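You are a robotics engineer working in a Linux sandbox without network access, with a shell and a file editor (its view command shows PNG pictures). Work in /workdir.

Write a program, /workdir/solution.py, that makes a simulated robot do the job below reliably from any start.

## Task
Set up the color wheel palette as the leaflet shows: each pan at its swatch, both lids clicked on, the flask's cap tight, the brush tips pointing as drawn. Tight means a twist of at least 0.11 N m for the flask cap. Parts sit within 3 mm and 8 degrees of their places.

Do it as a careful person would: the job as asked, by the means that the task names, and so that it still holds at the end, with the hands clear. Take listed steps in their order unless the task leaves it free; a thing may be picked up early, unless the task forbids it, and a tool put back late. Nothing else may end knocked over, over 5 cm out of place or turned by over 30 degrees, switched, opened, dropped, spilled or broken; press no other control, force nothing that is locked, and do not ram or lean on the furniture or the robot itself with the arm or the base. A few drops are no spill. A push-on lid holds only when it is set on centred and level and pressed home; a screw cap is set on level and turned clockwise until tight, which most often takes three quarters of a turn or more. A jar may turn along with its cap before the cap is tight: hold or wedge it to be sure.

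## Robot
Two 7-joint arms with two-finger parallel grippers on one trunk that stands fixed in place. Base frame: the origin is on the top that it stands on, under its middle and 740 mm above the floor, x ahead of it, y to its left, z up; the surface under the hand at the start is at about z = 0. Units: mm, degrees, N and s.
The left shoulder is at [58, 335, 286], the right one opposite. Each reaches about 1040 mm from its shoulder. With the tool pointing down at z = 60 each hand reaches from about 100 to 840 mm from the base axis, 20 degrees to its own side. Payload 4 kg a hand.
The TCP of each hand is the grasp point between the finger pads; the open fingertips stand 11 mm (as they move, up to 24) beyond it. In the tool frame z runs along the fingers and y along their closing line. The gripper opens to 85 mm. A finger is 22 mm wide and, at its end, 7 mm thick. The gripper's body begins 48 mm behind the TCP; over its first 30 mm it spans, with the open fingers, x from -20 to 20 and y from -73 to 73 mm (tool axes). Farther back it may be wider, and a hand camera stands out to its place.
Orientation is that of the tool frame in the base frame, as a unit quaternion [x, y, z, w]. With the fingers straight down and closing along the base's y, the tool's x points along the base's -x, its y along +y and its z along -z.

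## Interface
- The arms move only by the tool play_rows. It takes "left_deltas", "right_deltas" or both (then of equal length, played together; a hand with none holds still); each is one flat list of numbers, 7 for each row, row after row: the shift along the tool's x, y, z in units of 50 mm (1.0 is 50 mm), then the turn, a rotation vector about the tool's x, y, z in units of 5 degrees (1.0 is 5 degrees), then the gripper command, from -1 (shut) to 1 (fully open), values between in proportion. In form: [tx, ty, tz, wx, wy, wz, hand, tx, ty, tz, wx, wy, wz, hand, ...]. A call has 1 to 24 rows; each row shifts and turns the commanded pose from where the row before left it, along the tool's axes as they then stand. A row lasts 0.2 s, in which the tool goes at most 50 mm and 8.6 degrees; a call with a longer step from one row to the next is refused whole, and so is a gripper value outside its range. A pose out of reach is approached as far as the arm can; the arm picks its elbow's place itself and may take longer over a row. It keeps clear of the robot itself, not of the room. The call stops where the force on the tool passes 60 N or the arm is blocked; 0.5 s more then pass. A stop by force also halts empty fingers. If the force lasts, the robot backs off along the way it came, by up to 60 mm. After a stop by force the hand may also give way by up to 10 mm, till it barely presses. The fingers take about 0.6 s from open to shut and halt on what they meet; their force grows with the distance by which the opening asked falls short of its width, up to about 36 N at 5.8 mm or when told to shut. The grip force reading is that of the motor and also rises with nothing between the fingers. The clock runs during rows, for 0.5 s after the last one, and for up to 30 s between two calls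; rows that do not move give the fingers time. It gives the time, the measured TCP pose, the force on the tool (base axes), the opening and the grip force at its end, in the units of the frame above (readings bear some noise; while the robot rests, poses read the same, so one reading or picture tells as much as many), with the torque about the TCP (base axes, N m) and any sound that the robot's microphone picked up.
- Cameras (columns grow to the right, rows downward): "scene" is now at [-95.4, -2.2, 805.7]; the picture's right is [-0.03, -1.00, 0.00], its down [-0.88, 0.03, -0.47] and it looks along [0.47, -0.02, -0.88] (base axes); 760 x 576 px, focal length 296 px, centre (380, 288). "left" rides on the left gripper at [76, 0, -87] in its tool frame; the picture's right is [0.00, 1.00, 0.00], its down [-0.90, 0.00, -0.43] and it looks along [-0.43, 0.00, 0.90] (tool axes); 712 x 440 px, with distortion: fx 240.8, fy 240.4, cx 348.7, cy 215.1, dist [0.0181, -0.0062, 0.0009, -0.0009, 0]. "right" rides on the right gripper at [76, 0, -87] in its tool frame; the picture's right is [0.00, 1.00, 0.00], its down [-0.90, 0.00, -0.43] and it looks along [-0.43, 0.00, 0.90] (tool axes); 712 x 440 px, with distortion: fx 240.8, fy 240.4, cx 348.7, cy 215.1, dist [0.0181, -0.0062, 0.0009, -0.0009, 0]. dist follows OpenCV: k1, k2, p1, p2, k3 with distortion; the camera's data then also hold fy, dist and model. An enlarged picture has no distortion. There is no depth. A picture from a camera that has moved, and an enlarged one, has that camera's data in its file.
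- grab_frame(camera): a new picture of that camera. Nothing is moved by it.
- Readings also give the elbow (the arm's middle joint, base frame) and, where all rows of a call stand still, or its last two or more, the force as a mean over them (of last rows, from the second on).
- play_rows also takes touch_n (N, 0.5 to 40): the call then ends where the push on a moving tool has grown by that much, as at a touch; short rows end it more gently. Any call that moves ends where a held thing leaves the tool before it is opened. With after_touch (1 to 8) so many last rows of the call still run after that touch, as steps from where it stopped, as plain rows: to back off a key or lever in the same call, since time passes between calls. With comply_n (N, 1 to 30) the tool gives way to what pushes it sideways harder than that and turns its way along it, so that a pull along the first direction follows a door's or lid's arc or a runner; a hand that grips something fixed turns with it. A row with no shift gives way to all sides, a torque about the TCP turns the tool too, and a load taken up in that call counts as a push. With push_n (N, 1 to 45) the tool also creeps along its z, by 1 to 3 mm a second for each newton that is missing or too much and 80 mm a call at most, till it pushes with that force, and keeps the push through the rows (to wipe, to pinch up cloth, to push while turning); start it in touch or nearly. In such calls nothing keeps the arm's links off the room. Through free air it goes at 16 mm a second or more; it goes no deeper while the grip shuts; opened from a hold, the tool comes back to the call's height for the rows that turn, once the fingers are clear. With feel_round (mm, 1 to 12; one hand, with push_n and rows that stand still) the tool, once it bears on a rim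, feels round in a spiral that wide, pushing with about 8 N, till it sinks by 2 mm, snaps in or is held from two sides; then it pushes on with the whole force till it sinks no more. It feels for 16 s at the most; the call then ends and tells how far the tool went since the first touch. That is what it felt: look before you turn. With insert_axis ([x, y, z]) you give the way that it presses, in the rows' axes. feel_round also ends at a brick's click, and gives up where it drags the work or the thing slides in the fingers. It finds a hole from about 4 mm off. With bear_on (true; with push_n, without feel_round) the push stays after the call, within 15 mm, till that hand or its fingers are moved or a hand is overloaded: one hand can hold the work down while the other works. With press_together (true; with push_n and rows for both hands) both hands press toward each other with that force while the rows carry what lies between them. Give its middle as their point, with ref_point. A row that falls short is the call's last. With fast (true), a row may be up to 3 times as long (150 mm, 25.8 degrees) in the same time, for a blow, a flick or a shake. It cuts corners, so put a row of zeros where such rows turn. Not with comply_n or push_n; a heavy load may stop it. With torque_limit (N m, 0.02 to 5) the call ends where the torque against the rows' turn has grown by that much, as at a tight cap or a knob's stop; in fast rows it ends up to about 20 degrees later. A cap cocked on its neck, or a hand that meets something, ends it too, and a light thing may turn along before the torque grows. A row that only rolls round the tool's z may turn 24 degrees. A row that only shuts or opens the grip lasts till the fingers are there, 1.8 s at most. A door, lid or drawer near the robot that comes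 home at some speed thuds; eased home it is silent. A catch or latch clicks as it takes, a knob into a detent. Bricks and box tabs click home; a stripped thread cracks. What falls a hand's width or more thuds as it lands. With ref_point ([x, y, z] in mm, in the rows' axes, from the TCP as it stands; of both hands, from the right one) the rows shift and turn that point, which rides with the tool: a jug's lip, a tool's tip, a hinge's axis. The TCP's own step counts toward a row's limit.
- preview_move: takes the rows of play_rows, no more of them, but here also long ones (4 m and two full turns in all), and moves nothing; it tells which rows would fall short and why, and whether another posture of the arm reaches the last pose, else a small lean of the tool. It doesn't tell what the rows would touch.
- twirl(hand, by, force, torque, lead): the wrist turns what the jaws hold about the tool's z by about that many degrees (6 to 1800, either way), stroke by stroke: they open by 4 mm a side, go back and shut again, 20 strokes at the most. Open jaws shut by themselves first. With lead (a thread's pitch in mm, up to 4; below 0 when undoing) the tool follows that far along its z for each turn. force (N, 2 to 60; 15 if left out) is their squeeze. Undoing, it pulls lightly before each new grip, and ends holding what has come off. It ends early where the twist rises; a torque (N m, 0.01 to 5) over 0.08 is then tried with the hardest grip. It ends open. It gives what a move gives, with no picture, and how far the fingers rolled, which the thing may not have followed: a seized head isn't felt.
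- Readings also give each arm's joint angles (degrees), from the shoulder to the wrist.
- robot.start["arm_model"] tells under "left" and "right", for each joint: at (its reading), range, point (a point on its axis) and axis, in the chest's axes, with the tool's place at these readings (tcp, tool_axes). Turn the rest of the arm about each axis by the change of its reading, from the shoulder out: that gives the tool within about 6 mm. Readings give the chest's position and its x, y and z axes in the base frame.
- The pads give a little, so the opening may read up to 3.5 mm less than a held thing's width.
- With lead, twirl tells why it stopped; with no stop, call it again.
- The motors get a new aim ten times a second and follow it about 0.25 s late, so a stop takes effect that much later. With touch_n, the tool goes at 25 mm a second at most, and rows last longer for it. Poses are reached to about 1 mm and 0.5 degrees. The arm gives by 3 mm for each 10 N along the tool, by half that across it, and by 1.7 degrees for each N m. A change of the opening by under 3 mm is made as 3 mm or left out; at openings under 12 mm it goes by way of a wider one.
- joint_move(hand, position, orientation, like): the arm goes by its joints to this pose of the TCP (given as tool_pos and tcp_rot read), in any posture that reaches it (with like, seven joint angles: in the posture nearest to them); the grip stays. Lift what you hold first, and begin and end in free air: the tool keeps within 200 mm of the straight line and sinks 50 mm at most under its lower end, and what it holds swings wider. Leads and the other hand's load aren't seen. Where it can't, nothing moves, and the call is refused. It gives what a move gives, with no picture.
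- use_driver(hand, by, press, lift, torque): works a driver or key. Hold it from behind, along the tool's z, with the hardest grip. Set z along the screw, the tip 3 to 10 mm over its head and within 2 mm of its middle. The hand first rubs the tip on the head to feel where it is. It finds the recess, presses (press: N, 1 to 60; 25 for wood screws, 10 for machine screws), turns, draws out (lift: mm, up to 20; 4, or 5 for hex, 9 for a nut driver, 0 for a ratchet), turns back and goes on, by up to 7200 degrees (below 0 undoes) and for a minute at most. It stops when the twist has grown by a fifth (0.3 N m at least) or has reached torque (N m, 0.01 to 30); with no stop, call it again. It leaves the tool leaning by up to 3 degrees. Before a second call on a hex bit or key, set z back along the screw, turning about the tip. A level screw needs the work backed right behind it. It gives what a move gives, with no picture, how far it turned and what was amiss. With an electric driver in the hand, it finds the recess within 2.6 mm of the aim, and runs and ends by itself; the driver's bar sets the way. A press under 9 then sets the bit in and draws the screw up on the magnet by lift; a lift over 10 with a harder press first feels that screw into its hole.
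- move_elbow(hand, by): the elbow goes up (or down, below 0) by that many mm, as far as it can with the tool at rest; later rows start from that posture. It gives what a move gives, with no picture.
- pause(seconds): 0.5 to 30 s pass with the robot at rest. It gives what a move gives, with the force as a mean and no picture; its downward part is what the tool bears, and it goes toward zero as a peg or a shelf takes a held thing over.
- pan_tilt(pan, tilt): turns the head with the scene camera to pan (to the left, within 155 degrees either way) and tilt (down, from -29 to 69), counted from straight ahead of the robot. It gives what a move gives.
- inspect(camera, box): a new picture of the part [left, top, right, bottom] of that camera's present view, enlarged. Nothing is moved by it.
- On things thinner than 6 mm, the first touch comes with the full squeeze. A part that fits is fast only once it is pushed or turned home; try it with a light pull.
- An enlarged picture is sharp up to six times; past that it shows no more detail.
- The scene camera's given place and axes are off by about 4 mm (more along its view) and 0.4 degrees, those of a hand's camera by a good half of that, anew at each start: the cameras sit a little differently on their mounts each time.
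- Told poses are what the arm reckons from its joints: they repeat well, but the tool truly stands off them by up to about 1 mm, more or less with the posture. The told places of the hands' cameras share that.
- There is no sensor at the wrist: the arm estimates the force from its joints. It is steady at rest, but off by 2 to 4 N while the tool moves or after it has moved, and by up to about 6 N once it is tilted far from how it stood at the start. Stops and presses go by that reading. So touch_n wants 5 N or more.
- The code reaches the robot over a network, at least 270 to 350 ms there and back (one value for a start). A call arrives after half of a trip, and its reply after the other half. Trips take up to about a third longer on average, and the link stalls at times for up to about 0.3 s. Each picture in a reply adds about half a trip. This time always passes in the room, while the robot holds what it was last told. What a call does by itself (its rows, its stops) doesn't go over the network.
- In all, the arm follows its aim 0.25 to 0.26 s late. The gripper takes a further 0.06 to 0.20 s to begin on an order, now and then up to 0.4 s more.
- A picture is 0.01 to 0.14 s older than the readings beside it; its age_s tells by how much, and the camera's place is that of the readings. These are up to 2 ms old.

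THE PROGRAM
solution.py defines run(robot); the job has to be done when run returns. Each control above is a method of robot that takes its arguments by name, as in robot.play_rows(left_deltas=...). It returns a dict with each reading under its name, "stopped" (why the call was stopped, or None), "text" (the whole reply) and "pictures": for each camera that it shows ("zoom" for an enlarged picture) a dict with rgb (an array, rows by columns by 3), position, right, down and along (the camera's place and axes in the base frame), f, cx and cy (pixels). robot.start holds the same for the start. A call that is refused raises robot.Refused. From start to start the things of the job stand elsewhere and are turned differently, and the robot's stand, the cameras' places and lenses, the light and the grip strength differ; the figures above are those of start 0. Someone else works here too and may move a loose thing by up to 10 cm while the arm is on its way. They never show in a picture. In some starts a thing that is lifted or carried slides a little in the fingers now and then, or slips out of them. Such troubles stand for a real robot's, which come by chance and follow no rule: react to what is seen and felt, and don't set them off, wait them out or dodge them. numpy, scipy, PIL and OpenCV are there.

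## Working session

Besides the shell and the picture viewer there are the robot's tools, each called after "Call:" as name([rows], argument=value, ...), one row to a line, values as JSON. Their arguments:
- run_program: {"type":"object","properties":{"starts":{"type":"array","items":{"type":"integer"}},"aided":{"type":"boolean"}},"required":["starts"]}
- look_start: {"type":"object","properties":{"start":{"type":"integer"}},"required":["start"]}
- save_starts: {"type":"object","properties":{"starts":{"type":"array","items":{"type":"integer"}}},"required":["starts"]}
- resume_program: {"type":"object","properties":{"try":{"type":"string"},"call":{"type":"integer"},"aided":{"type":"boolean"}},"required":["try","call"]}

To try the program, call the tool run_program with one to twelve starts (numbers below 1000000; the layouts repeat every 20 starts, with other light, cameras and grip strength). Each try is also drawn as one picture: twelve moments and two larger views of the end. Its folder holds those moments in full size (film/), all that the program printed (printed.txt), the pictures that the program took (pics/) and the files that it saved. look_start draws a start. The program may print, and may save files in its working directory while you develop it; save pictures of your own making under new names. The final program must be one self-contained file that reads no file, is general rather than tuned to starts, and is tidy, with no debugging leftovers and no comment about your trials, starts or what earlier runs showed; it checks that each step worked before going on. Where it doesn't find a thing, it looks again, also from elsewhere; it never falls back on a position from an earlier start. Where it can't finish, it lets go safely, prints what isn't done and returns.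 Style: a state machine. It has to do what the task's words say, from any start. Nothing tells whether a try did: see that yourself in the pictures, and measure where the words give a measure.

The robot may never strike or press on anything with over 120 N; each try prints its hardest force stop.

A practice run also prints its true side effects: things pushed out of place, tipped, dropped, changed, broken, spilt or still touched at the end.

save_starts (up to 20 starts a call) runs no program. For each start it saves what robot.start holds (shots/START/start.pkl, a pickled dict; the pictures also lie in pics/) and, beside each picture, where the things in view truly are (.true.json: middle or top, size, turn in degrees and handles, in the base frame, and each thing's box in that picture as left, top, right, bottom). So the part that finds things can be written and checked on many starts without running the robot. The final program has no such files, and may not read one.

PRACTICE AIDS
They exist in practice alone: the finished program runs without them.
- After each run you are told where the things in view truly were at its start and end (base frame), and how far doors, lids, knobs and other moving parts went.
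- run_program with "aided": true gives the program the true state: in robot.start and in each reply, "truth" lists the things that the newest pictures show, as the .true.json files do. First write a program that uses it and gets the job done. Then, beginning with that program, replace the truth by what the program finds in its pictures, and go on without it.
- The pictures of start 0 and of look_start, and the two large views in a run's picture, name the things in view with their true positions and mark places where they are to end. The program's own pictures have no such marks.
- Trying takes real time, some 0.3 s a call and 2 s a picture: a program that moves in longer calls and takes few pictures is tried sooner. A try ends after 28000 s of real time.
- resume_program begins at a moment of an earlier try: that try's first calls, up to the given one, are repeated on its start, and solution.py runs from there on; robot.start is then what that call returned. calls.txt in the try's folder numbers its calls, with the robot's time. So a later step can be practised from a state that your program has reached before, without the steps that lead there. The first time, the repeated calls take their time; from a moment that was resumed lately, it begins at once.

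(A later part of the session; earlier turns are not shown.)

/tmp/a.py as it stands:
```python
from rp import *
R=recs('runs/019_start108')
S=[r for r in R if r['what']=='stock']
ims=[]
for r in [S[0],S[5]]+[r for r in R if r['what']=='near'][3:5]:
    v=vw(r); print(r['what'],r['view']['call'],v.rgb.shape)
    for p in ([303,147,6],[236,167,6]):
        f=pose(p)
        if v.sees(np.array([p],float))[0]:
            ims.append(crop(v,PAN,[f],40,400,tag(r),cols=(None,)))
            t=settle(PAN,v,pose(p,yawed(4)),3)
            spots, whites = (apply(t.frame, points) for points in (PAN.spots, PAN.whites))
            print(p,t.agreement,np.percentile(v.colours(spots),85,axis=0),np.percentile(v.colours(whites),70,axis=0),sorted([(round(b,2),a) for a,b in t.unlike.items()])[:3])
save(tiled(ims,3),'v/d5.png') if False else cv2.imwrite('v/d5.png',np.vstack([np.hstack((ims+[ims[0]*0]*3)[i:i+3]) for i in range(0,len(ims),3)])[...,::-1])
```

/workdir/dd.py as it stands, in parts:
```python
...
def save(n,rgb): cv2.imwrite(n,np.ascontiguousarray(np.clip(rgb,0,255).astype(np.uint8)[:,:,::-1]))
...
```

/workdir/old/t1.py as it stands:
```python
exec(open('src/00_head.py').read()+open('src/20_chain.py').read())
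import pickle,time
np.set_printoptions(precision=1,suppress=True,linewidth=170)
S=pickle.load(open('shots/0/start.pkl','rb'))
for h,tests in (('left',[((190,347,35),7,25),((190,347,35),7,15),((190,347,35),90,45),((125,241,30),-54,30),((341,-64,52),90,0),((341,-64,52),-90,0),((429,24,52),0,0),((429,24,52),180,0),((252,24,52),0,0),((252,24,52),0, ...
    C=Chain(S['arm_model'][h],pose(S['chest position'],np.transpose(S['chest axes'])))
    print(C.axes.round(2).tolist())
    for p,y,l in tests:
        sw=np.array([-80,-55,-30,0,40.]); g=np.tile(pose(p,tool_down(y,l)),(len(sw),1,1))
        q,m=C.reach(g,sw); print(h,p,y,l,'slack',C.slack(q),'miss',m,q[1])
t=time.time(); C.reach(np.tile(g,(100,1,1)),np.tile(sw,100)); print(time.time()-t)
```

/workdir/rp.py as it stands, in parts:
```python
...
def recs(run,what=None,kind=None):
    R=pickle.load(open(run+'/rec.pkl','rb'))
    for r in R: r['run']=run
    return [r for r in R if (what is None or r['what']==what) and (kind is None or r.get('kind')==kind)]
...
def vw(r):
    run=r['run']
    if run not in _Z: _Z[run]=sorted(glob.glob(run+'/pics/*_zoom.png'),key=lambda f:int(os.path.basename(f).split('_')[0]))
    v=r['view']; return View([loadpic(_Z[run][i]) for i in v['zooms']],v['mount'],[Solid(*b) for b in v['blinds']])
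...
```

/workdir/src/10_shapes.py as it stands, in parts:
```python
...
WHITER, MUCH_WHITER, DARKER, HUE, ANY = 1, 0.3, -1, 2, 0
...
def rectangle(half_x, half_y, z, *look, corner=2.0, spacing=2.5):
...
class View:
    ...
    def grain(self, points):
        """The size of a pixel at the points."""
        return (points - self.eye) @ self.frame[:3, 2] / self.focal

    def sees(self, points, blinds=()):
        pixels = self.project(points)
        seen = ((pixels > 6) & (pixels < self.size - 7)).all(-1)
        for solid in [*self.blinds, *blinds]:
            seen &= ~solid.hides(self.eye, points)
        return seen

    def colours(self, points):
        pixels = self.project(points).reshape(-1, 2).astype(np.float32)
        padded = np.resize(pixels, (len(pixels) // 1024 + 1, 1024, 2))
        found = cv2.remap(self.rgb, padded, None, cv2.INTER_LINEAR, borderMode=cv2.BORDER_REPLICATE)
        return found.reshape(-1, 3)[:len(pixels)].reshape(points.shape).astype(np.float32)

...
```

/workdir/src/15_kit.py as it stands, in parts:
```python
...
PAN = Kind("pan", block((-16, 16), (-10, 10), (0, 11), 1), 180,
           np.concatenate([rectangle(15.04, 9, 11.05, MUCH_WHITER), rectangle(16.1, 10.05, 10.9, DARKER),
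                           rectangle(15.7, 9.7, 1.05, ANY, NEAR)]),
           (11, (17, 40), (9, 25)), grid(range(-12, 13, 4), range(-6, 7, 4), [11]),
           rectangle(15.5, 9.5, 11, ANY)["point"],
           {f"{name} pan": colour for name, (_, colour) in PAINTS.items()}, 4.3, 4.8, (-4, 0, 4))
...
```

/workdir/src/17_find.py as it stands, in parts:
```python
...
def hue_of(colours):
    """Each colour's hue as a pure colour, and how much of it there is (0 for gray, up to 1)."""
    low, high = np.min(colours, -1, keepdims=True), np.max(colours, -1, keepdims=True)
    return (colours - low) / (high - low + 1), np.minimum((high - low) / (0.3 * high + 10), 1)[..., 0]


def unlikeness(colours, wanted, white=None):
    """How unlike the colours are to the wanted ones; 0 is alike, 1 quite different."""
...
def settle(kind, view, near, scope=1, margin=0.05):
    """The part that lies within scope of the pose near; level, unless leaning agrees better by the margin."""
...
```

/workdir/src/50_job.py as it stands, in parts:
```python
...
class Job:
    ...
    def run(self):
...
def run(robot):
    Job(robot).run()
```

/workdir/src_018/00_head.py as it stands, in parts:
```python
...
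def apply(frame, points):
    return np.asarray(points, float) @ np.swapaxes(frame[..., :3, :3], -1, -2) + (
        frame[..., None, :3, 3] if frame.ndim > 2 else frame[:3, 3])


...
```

View /workdir/v/d5.png

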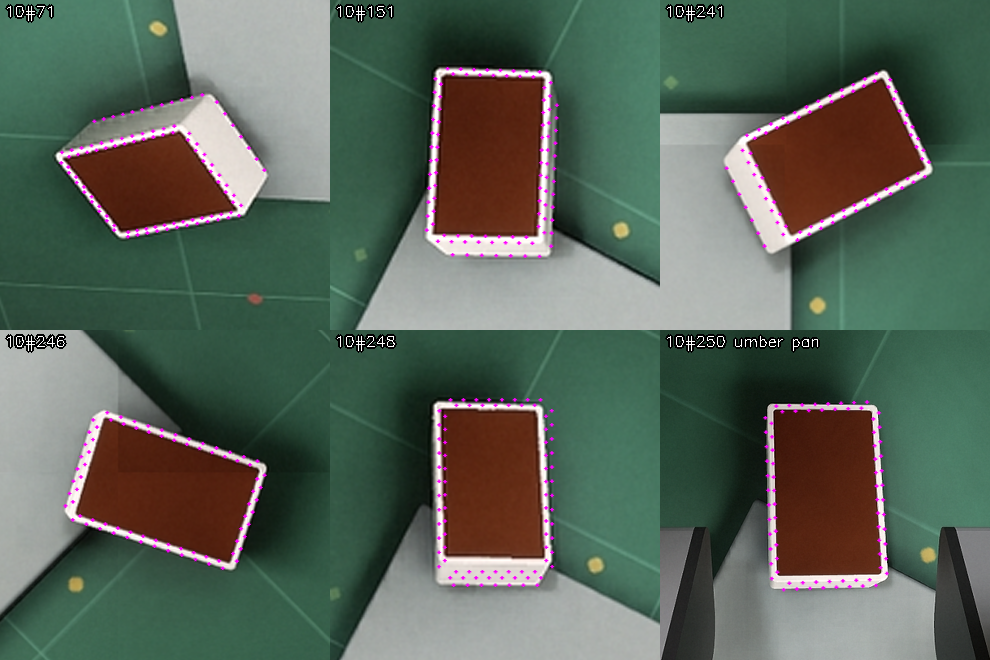

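```bash
cd /workdir; echo $PYTHONPATH; cp /tmp/a.py t1.py; python t1.py
```

```text
stock 10 (1132, 2218, 3)
[303, 147, 6] 0.33900162128895445 [255.   255.   210.95] [255.  255.  217.5] [(0.34, 'lemon pan'), (0.38, 'ochre pan'), (0.46, 'orange pan')]
[236, 167, 6] 0.38759376083326347 [242.  222.8 219.8] [242.9 225.9 200.8] [(0.51, 'scarlet pan'), (0.52, 'orange pan'), (0.54, 'ochre pan')]
stock 79 (443, 712, 3)
[303, 147, 6] 0.8131140080481898 [255.  255.  237.8] [255.  255.  253.9] [(0.46, 'gray pan'), (0.56, 'lemon pan'), (0.56, 'ochre pan')]
[236, 167, 6] 0.999977129832503 [255. 240.  68.] [255. 255. 250.] [(0.02, 'lemon pan'), (0.24, 'ochre pan'), (0.55, 'orange pan')]
near 82 (443, 712, 3)
[303, 147, 6] 1.0 [255.  255.  129.7] [255. 255. 255.] [(0.05, 'lemon pan'), (0.32, 'ochre pan'), (0.62, 'orange pan')]
near 102 (443, 712, 3)
[236, 167, 6] 1.0 [227. 174.  39.] [255. 255. 255.] [(0.04, 'ochre pan'), (0.28, 'lemon pan'), (0.36, 'orange pan')]
```

View /workdir/v/d5.png

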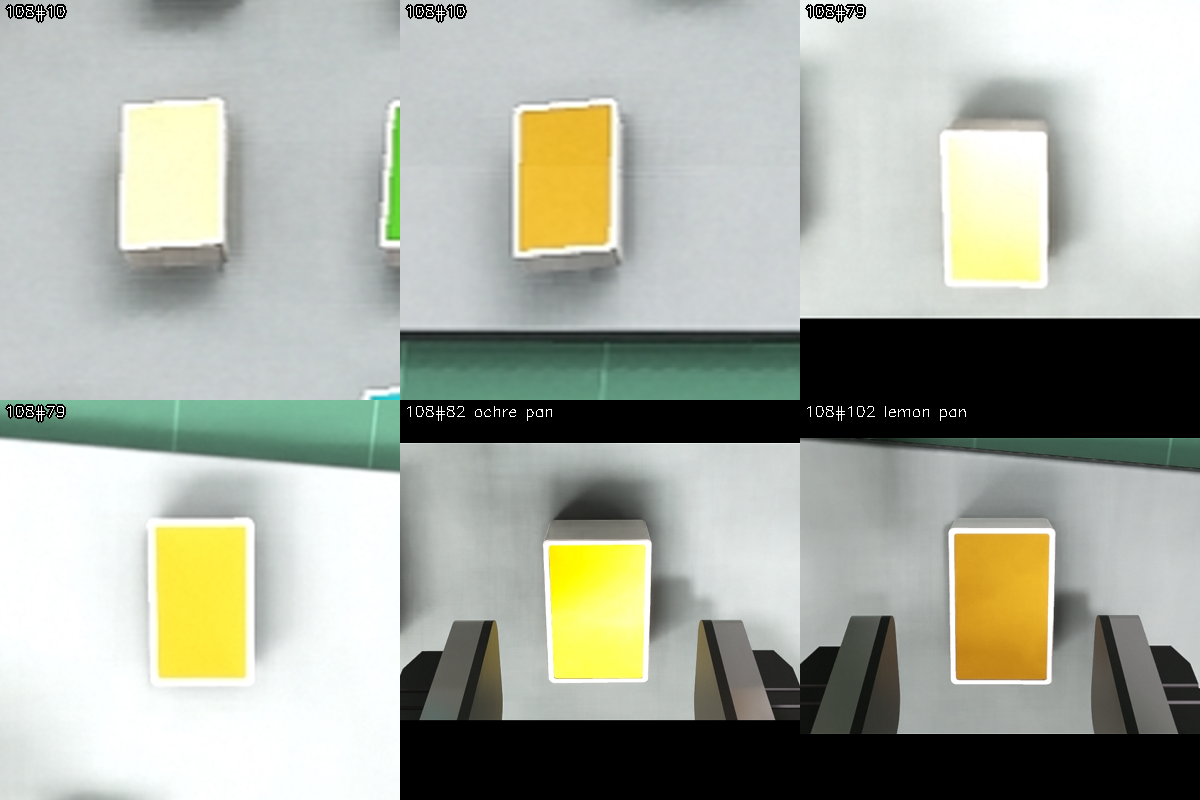

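```bash
cd /workdir; cat > t2.py <<'EOF'
from rp import *
from multiprocessing import Pool
def one(run):
    R=recs(run); out=[]
    swap={'lemon pan':'ochre pan','ochre pan':'lemon pan'} if run.endswith('019_start108') else {}
    known=[(r['out'][0][:3,3],swap.get(r['step'],r['step']),r['view']['call']) for r in R if r['what']=='near' and r['kind']=='pan' and r['out'][1]>0.8]
    def add(r,v,f,name):
        sp,wh=(apply(f,p) for p in (PAN.spots,PAN.whites))
        if not v.sees(sp).all(): return
        ring=apply(f,rectangle(24,18,0,ANY)['point'])
        side=apply(f,rectangle(16,10,6,ANY)['point'])
        out.append(dict(run=run,call=r['view']['call'],what=r['what'],name=name,spots=v.colours(sp),whites=v.colours(wh),ring=v.colours(ring),grain=float(v.grain(f[:3,3])),eye=v.eye,pos=f[:3,3],clip=(v.rgb.min(2)>250).mean()))
    for r in R:
        if r['what']=='stock':
            v=None
            for kn,f in r['things']:
                if kn!='pan': continue
                m=[k for k in known if norm(k[0][:2]-f[:2,3])<12 and k[2]>r['view']['call']]
                if not m: continue
                v=v or vw(r)
                if not v.sees(apply(f,PAN.spots)).all(): continue
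                t=settle(PAN,v,f,3)
                if t.agreement>0.6: add(r,v,t.frame,m[0][1])
        elif r['kind']=='pan' and r['out'][1]>0.7:
            add(r,vw(r),r['out'][0],swap.get(r['step'],r['step']))
    return out
if __name__=='__main__':
    runs=[r for r in sorted(glob.glob('runs/01[6-9]*')) if os.path.exists(r+'/rec.pkl')]
    with Pool(2) as p: O=sum(p.map(one,runs,1),[])
    pickle.dump(O,open('col2.pkl','wb')); print(len(runs),len(O))
EOF
time OMP_NUM_THREADS=1 python t2.py; cat > t3.py <<'EOF'
from rp import *
O=pickle.load(open('col2.pkl','rb')); T=list(PAN.tints)
for what in ('stock','near','held','sits'):
    D=[o for o in O if o['what']==what]; bad=0; M=[]
    for o in D:
        c=np.percentile(o['spots'],85,axis=0); w=np.percentile(o['whites'].max(1),70)
        u=np.array([unlikeness(c,PAN.tints[t],w) for t in T]); i=T.index(o['name']); m=np.delete(u,i).min()-u[i]; M.append(m)
        if m<0 and what!='held': print('  ',o['run'][5:],o['call'],o['name'],'->',T[u.argmin()],c.round(),np.percentile(o['spots'],15,axis=0).round(),w.round(),np.median(o['ring'],0).round(),'%.2f %.2f clip %.2f'%(u[i],u.min(),o['clip']))
    print(what,len(D),np.percentile(M,[0,1,5,20,50]).round(2),(np.array(M)<0).sum())
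EOF
python t3.py
```

```text
41 4851
   017_start11 10 rose pan -> violet pan [255. 184. 255.] [253. 178. 253.] 255.0 [199. 217. 218.] 0.34 0.32 clip 0.07
   018_start53 161 sap green pan -> gray pan [235. 234. 224.] [ 93. 200.  39.] 252.0 [186. 191. 182.] 0.61 0.36 clip 0.00
   019_start108 34 rose pan -> violet pan [255. 198. 255.] [255. 193. 255.] 255.0 [226. 232. 229.] 0.35 0.33 clip 0.12
   019_start108 79 ochre pan -> lemon pan [255. 240.  68.] [254. 236.  61.] 255.0 [246. 251. 249.] 0.24 0.02 clip 0.08
   019_start108 79 lemon pan -> gray pan [255. 255. 238.] [255. 255. 160.] 255.0 [213. 218. 214.] 0.56 0.46 clip 0.08
   019_start108 100 ochre pan -> lemon pan [255. 224.  63.] [254. 220.  56.] 255.0 [229. 235. 233.] 0.16 0.11 clip 0.01
stock 2285 [-0.25  0.08  0.22  0.33  0.49] 6
near 499 [0.12 0.18 0.24 0.33 0.43] 0
held 1127 [-0.29 -0.1   0.06  0.24  0.37] 34
   016_start9 504 orange pan -> ochre pan [255. 200. 134.] [254. 190. 118.] 255.0 [254. 254. 254.] 0.17 0.13 clip 0.10
   016_start9 504 ochre pan -> lemon pan [255. 231.  70.] [254. 226.  62.] 255.0 [255. 255. 254.] 0.19 0.07 clip 0.10
   016_start9 504 rose pan -> violet pan [255. 199. 255.] [254. 178. 254.] 255.0 [254. 248. 253.] 0.35 0.33 clip 0.10
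   016_start9 509 ochre pan -> lemon pan [255. 232.  68.] [254. 227.  60.] 255.0 [255. 255. 255.] 0.20 0.07 clip 0.11
   017_start14 471 umber pan -> ultramarine pan [152. 181. 248.] [124.  69.  38.] 255.0 [156. 190. 219.] 1.49 0.12 clip 0.02
   018_start40 481 umber pan -> ultramarine pan [130. 167. 233.] [113.  58.  30.] 254.0 [129. 174. 213.] 1.47 0.17 clip 0.00
   018_start46 84 ochre pan -> umber pan [80. 53.  9.] [50. 33.  3.] 176.0 [72. 50. 34.] 0.47 0.35 clip 0.00
   018_start50 552 lemon pan -> ochre pan [253. 232. 150.] [237. 217. 139.] 252.0 [220. 200. 180.] 0.15 0.12 clip 0.00
   018_start55 41 scarlet pan -> umber pan [156.  11.  15.] [106.   3.   7.] 250.0 [138. 114. 120.] 0.33 0.31 clip 0.00
   018_start65 510 umber pan -> ultramarine pan [111. 137. 194.] [92. 43. 17.] 247.0 [113. 142. 160.] 1.44 0.18 clip 0.00
sits 940 [-1.37 -0.    0.15  0.29  0.43] 10
real	1m51.863s
user	3m34.155s
sys	0m2.368s
```

```bash
cd /workdir; cat > t4.py <<'EOF'
from rp import *
O=pickle.load(open('col2.pkl','rb')); T=list(PAN.tints)
rows=[]
for what in ('near','stock','sits'):
  for t in T:
    D=[o for o in O if o['what']==what and o['name']==t]
    C=np.array([np.percentile(o['spots'],85,axis=0) for o in D]); C=C[np.argsort(C.sum(1))]
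    rows.append(np.repeat(C[np.linspace(0,len(C)-1,40).round().astype(int)][None],22,0).repeat(30,1))
  rows.append(rows[-1]*0)
save('v/d5.png',np.vstack(rows))
for t in ('ochre pan','lemon pan','orange pan','rose pan','violet pan','umber pan','scarlet pan','gray pan','black pan'):
  for what in ('near','stock'):
    D=[o for o in O if o['what']==what and o['name']==t]
    C=np.array([[*np.percentile(o['spots'],50,axis=0),np.percentile(o['whites'].max(1),70)] for o in D]); C=C[np.argsort(C[:,:3].sum(1))]
    print(t,what,*C[np.round(np.array([0,.03,.2,.5,.8,.97,1])*(len(C)-1)).astype(int)].astype(int))
EOF
python t4.py
```

```text
ochre pan near [ 96  58   8 202] [ 93  61   9 168] [131  90  16 212] [162 110  20 237] [193 137  27 248] [208 156  36 255] [217 160  35 255]
ochre pan stock [111  76  12 205] [126  82  11 210] [163 113  18 237] [193 147  33 242] [210 168  43 254] [240 191  51 252] [255 237  63 255]
lemon pan near [177 158   0 209] [196 169   0 238] [209 192   2 221] [222 217  65 239] [255 252  86 255] [247 240 140 246] [255 248 124 255]
lemon pan stock [202 195   0 220] [229 217  13 235] [234 232  87 244] [232 234 152 238] [249 254 169 255] [255 255 197 255] [255 255 225 255]
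orange pan near [158  46   5 200] [169  47   3 184] [203  71   5 225] [221  82   9 252] [248 101  18 255] [253 128  49 255] [255 128  51 255]
orange pan stock [220  76   6 252] [215  81   9 242] [228  97  26 250] [227 115  52 245] [233 145  91 252] [255 154  91 254] [255 179 110 255]
rose pan near [160  44 109 218] [175  47 104 226] [198  57 121 236] [215  78 159 228] [226 111 188 239] [254 129 226 255] [255 137 230 255]
rose pan stock [206  70 145 246] [206  96 163 228] [233  91 176 255] [244 117 186 255] [254 149 202 255] [255 160 237 255] [255 196 255 255]
violet pan near [ 37   7  62 174] [ 41   7  69 184] [ 75  18 119 198] [108  28 145 233] [121  37 175 252] [131  45 206 255] [147  46 190 255]
violet pan stock [ 79  20 130 224] [ 84  21 140 231] [113  30 154 247] [116  37 190 255] [157  51 195 255] [178  63 223 255] [195  76 243 255]
umber pan near [ 30  11   5 169] [ 42  15   7 184] [ 60  20   8 236] [ 76  32  15 242] [ 89  38  19 255] [110  47  21 255] [139  64  34 255]
umber pan stock [ 50  19  10 218] [ 57  20   8 211] [ 72  29  13 250] [ 89  38  19 255] [111  48  21 247] [132  62  29 255] [171  81  45 255]
scarlet pan near [111   6   7 185] [126   7   9 216] [158   8  11 221] [184  13  16 245] [209  17  18 255] [223  21  24 255] [235  26  31 255]
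scarlet pan stock [177  14  16 222] [176  14  19 233] [197  16  20 254] [210  22  25 247] [231  23  32 252] [253  36  40 255] [255  37  41 255]
gray pan near [ 60  61  71 189] [ 62  64  72 201] [ 68  80  93 208] [ 86  94 106 237] [106 112 120 230] [120 123 132 255] [112 126 140 255]
gray pan stock [ 72  81  92 222] [ 82  93 107 243] [ 97 101 114 249] [114 120 128 246] [143 142 143 254] [154 158 169 255] [169 180 201 255]
black pan near [  9  10  10 198] [  8  10  11 188] [ 13  13  13 208] [ 17  17  19 230] [ 22  22  23 249] [ 26  26  28 255] [ 31  34  37 255]
black pan stock [ 14  13  14 234] [ 16  14  16 249] [ 17  18  22 251] [ 23  24  26 255] [ 33  32  33 251] [ 38  39  44 255] [ 46  47  56 255]
```

View /workdir/v/d5.png

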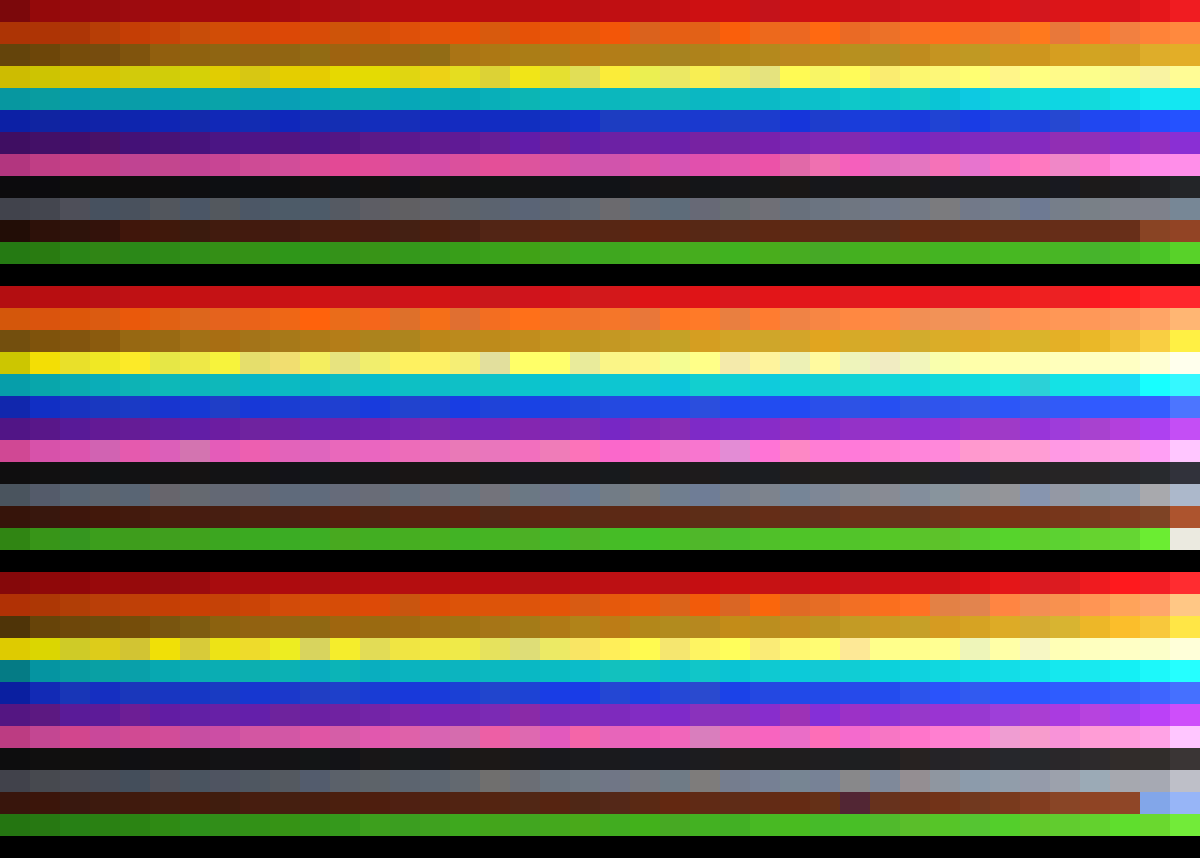

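```bash
cd /workdir; cat > t3.py <<'EOF'
from rp import *
O=pickle.load(open('col2.pkl','rb')); T=list(PAN.tints)
def glared(c,g,sp): 
    c=np.multiply.outer(g,c); return np.minimum(c+sp*np.maximum(c.max(-1,keepdims=True)-255,0),255)
def unl(colours,wanted,white,top=1.1):
    (hue, strength), (wanted_hue, wanted_strength) = hue_of(colours), hue_of(np.array(wanted))
    brightest = np.max(colours, -1) / np.maximum(white, 1)
    dimmest = brightest / np.interp(white, (230, 250), (1, top))
    shade = np.max(wanted, -1) / 250
    return norm([np.minimum(strength, wanted_strength) * norm(hue - wanted_hue, axis=-1),
                 0.7 * (strength - wanted_strength),
                 1.5 * (shade - np.clip(shade, dimmest, brightest))], axis=0)
C=[(np.percentile(o['spots'],85,axis=0),np.percentile(o['whites'].max(1),70)) for o in O]
def test(f,show=False):
  s=''
  for what in ('stock','near','sits'):
    M=[];U=[]
    for o,(c,w) in zip(O,C):
        if o['what']!=what: continue
        u=f(c,w); i=T.index(o['name']); m=np.delete(u,i).min()-u[i]; M.append(m); U.append(u[i])
        if show and m<(0.03 if what!='near' else 0.13): print('  ',what,o['run'][5:],o['call'],o['name'],'->',T[np.argsort(u)[int(m>0)]],c.round(),w.round(),'%.2f m %.2f'%(u[i],m))
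    s+=' | %s %s %d u%.2f'%(what,np.percentile(M,[0.2,1,5,50]).round(2),(np.array(M)<0).sum(),np.percentile(U,99))
  return s
W=np.array([PAN.tints[t] for t in T],float)
print('old',test(lambda c,w: unl(c,W,w,1.35)))
for gm,sp,pen,top in [(1.75,.25,.1,1.),(1.75,.25,.1,1.35),(1.75,.4,.1,1.),(1.75,.4,.2,1.),(1.75,.4,.15,1.15),(1.9,.4,.15,1.),(1.75,.55,.15,1.)]:
    G=np.linspace(1,gm,6); WG=glared(W,G,sp)
    f=lambda c,w:(unl(c,WG,w,top)+(G[:,None]-1)*np.interp(w,(235,252),(1.5,pen))).min(0)
    print(gm,sp,pen,top,test(f,(gm,sp,pen,top)==(1.75,.4,.15,1.15)))
EOF
python t3.py
```

```text
old  | stock [-0.02  0.08  0.22  0.49] 6 u0.28 | near [0.13 0.18 0.24 0.43] 0 u0.27 | sits [-1.26 -0.    0.15  0.43] 10 u0.35
1.75 0.25 0.1 1.0  | stock [0.03 0.06 0.17 0.48] 3 u0.26 | near [0.06 0.08 0.23 0.44] 0 u0.27 | sits [-1.35  0.04  0.11  0.42] 8 u0.33
1.75 0.25 0.1 1.35  | stock [0.03 0.06 0.14 0.47] 3 u0.26 | near [0.06 0.08 0.19 0.43] 0 u0.27 | sits [-1.26  0.04  0.1   0.42] 8 u0.33
1.75 0.4 0.1 1.0  | stock [0.02 0.06 0.17 0.48] 3 u0.26 | near [0.06 0.08 0.23 0.44] 0 u0.27 | sits [-1.35  0.04  0.11  0.42] 8 u0.33
1.75 0.4 0.2 1.0  | stock [0.02 0.12 0.19 0.51] 3 u0.27 | near [0.13 0.14 0.24 0.45] 0 u0.27 | sits [-1.36  0.05  0.14  0.43] 8 u0.33
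   stock 018_start53 161 sap green pan -> lemon pan [235. 234. 224.] 252.0 0.63 m -0.38
   stock 019_start108 79 ochre pan -> lemon pan [255. 240.  68.] 255.0 0.12 m -0.10
   stock 019_start108 79 lemon pan -> rose pan [255. 255. 238.] 255.0 0.23 m 0.02
   stock 019_start108 100 ochre pan -> lemon pan [255. 224.  63.] 255.0 0.14 m -0.03
   near 016_start2 90 lemon pan -> ochre pan [255. 251.  85.] 255.0 0.03 m 0.12
   near 016_start9 91 lemon pan -> ochre pan [252. 254. 140.] 255.0 0.06 m 0.10
   near 017_start10 93 lemon pan -> ochre pan [255. 253. 150.] 255.0 0.03 m 0.12
   near 017_start18 87 lemon pan -> ochre pan [255. 251.  90.] 254.0 0.03 m 0.11
   near 018_start50 147 lemon pan -> ochre pan [255. 255. 115.] 255.0 0.05 m 0.09
   near 018_start53 91 lemon pan -> ochre pan [255. 250. 138.] 255.0 0.01 m 0.12
   near 019_start100 87 lemon pan -> ochre pan [255. 246. 138.] 255.0 0.02 m 0.10
   near 019_start104 94 lemon pan -> ochre pan [252. 248. 112.] 255.0 0.03 m 0.12
   near 019_start106 110 lemon pan -> ochre pan [255. 248. 131.] 255.0 0.00 m 0.12
   near 019_start108 82 lemon pan -> ochre pan [255. 255. 130.] 255.0 0.05 m 0.09
   near 019_start110 109 lemon pan -> ochre pan [251. 250. 146.] 252.0 0.04 m 0.11
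   near 019_start111 47 orange pan -> scarlet pan [173.  55.   6.] 201.0 0.17 m 0.12
   sits 016_start9 504 ochre pan -> lemon pan [255. 231.  70.] 255.0 0.15 m -0.08
   sits 016_start9 509 ochre pan -> lemon pan [255. 232.  68.] 255.0 0.15 m -0.08
   sits 017_start14 471 umber pan -> ultramarine pan [152. 181. 248.] 255.0 1.54 m -1.42
   sits 018_start40 481 umber pan -> ultramarine pan [130. 167. 233.] 254.0 1.52 m -1.35
   sits 018_start46 84 ochre pan -> umber pan [80. 53.  9.] 176.0 0.47 m -0.11
   sits 018_start50 552 lemon pan -> ochre pan [253. 232. 150.] 252.0 0.15 m -0.05
   sits 018_start65 510 umber pan -> ultramarine pan [111. 137. 194.] 247.0 1.48 m -1.30
   sits 019_start106 473 ochre pan -> lemon pan [217. 181.  49.] 237.0 0.19 m 0.01
1.75 0.4 0.15 1.15  | stock [0.04 0.09 0.19 0.5 ] 3 u0.26 | near [0.09 0.11 0.23 0.44] 0 u0.27 | sits [-1.3   0.05  0.13  0.43] 7 u0.33
1.9 0.4 0.15 1.0  | stock [0.02 0.09 0.17 0.49] 3 u0.27 | near [0.09 0.11 0.23 0.45] 0 u0.27 | sits [-1.35  0.02  0.12  0.42] 7 u0.33
1.75 0.55 0.15 1.0  | stock [0.03 0.08 0.17 0.49] 3 u0.27 | near [0.08 0.09 0.23 0.45] 0 u0.27 | sits [-1.35  0.04  0.12  0.42] 8 u0.33
```

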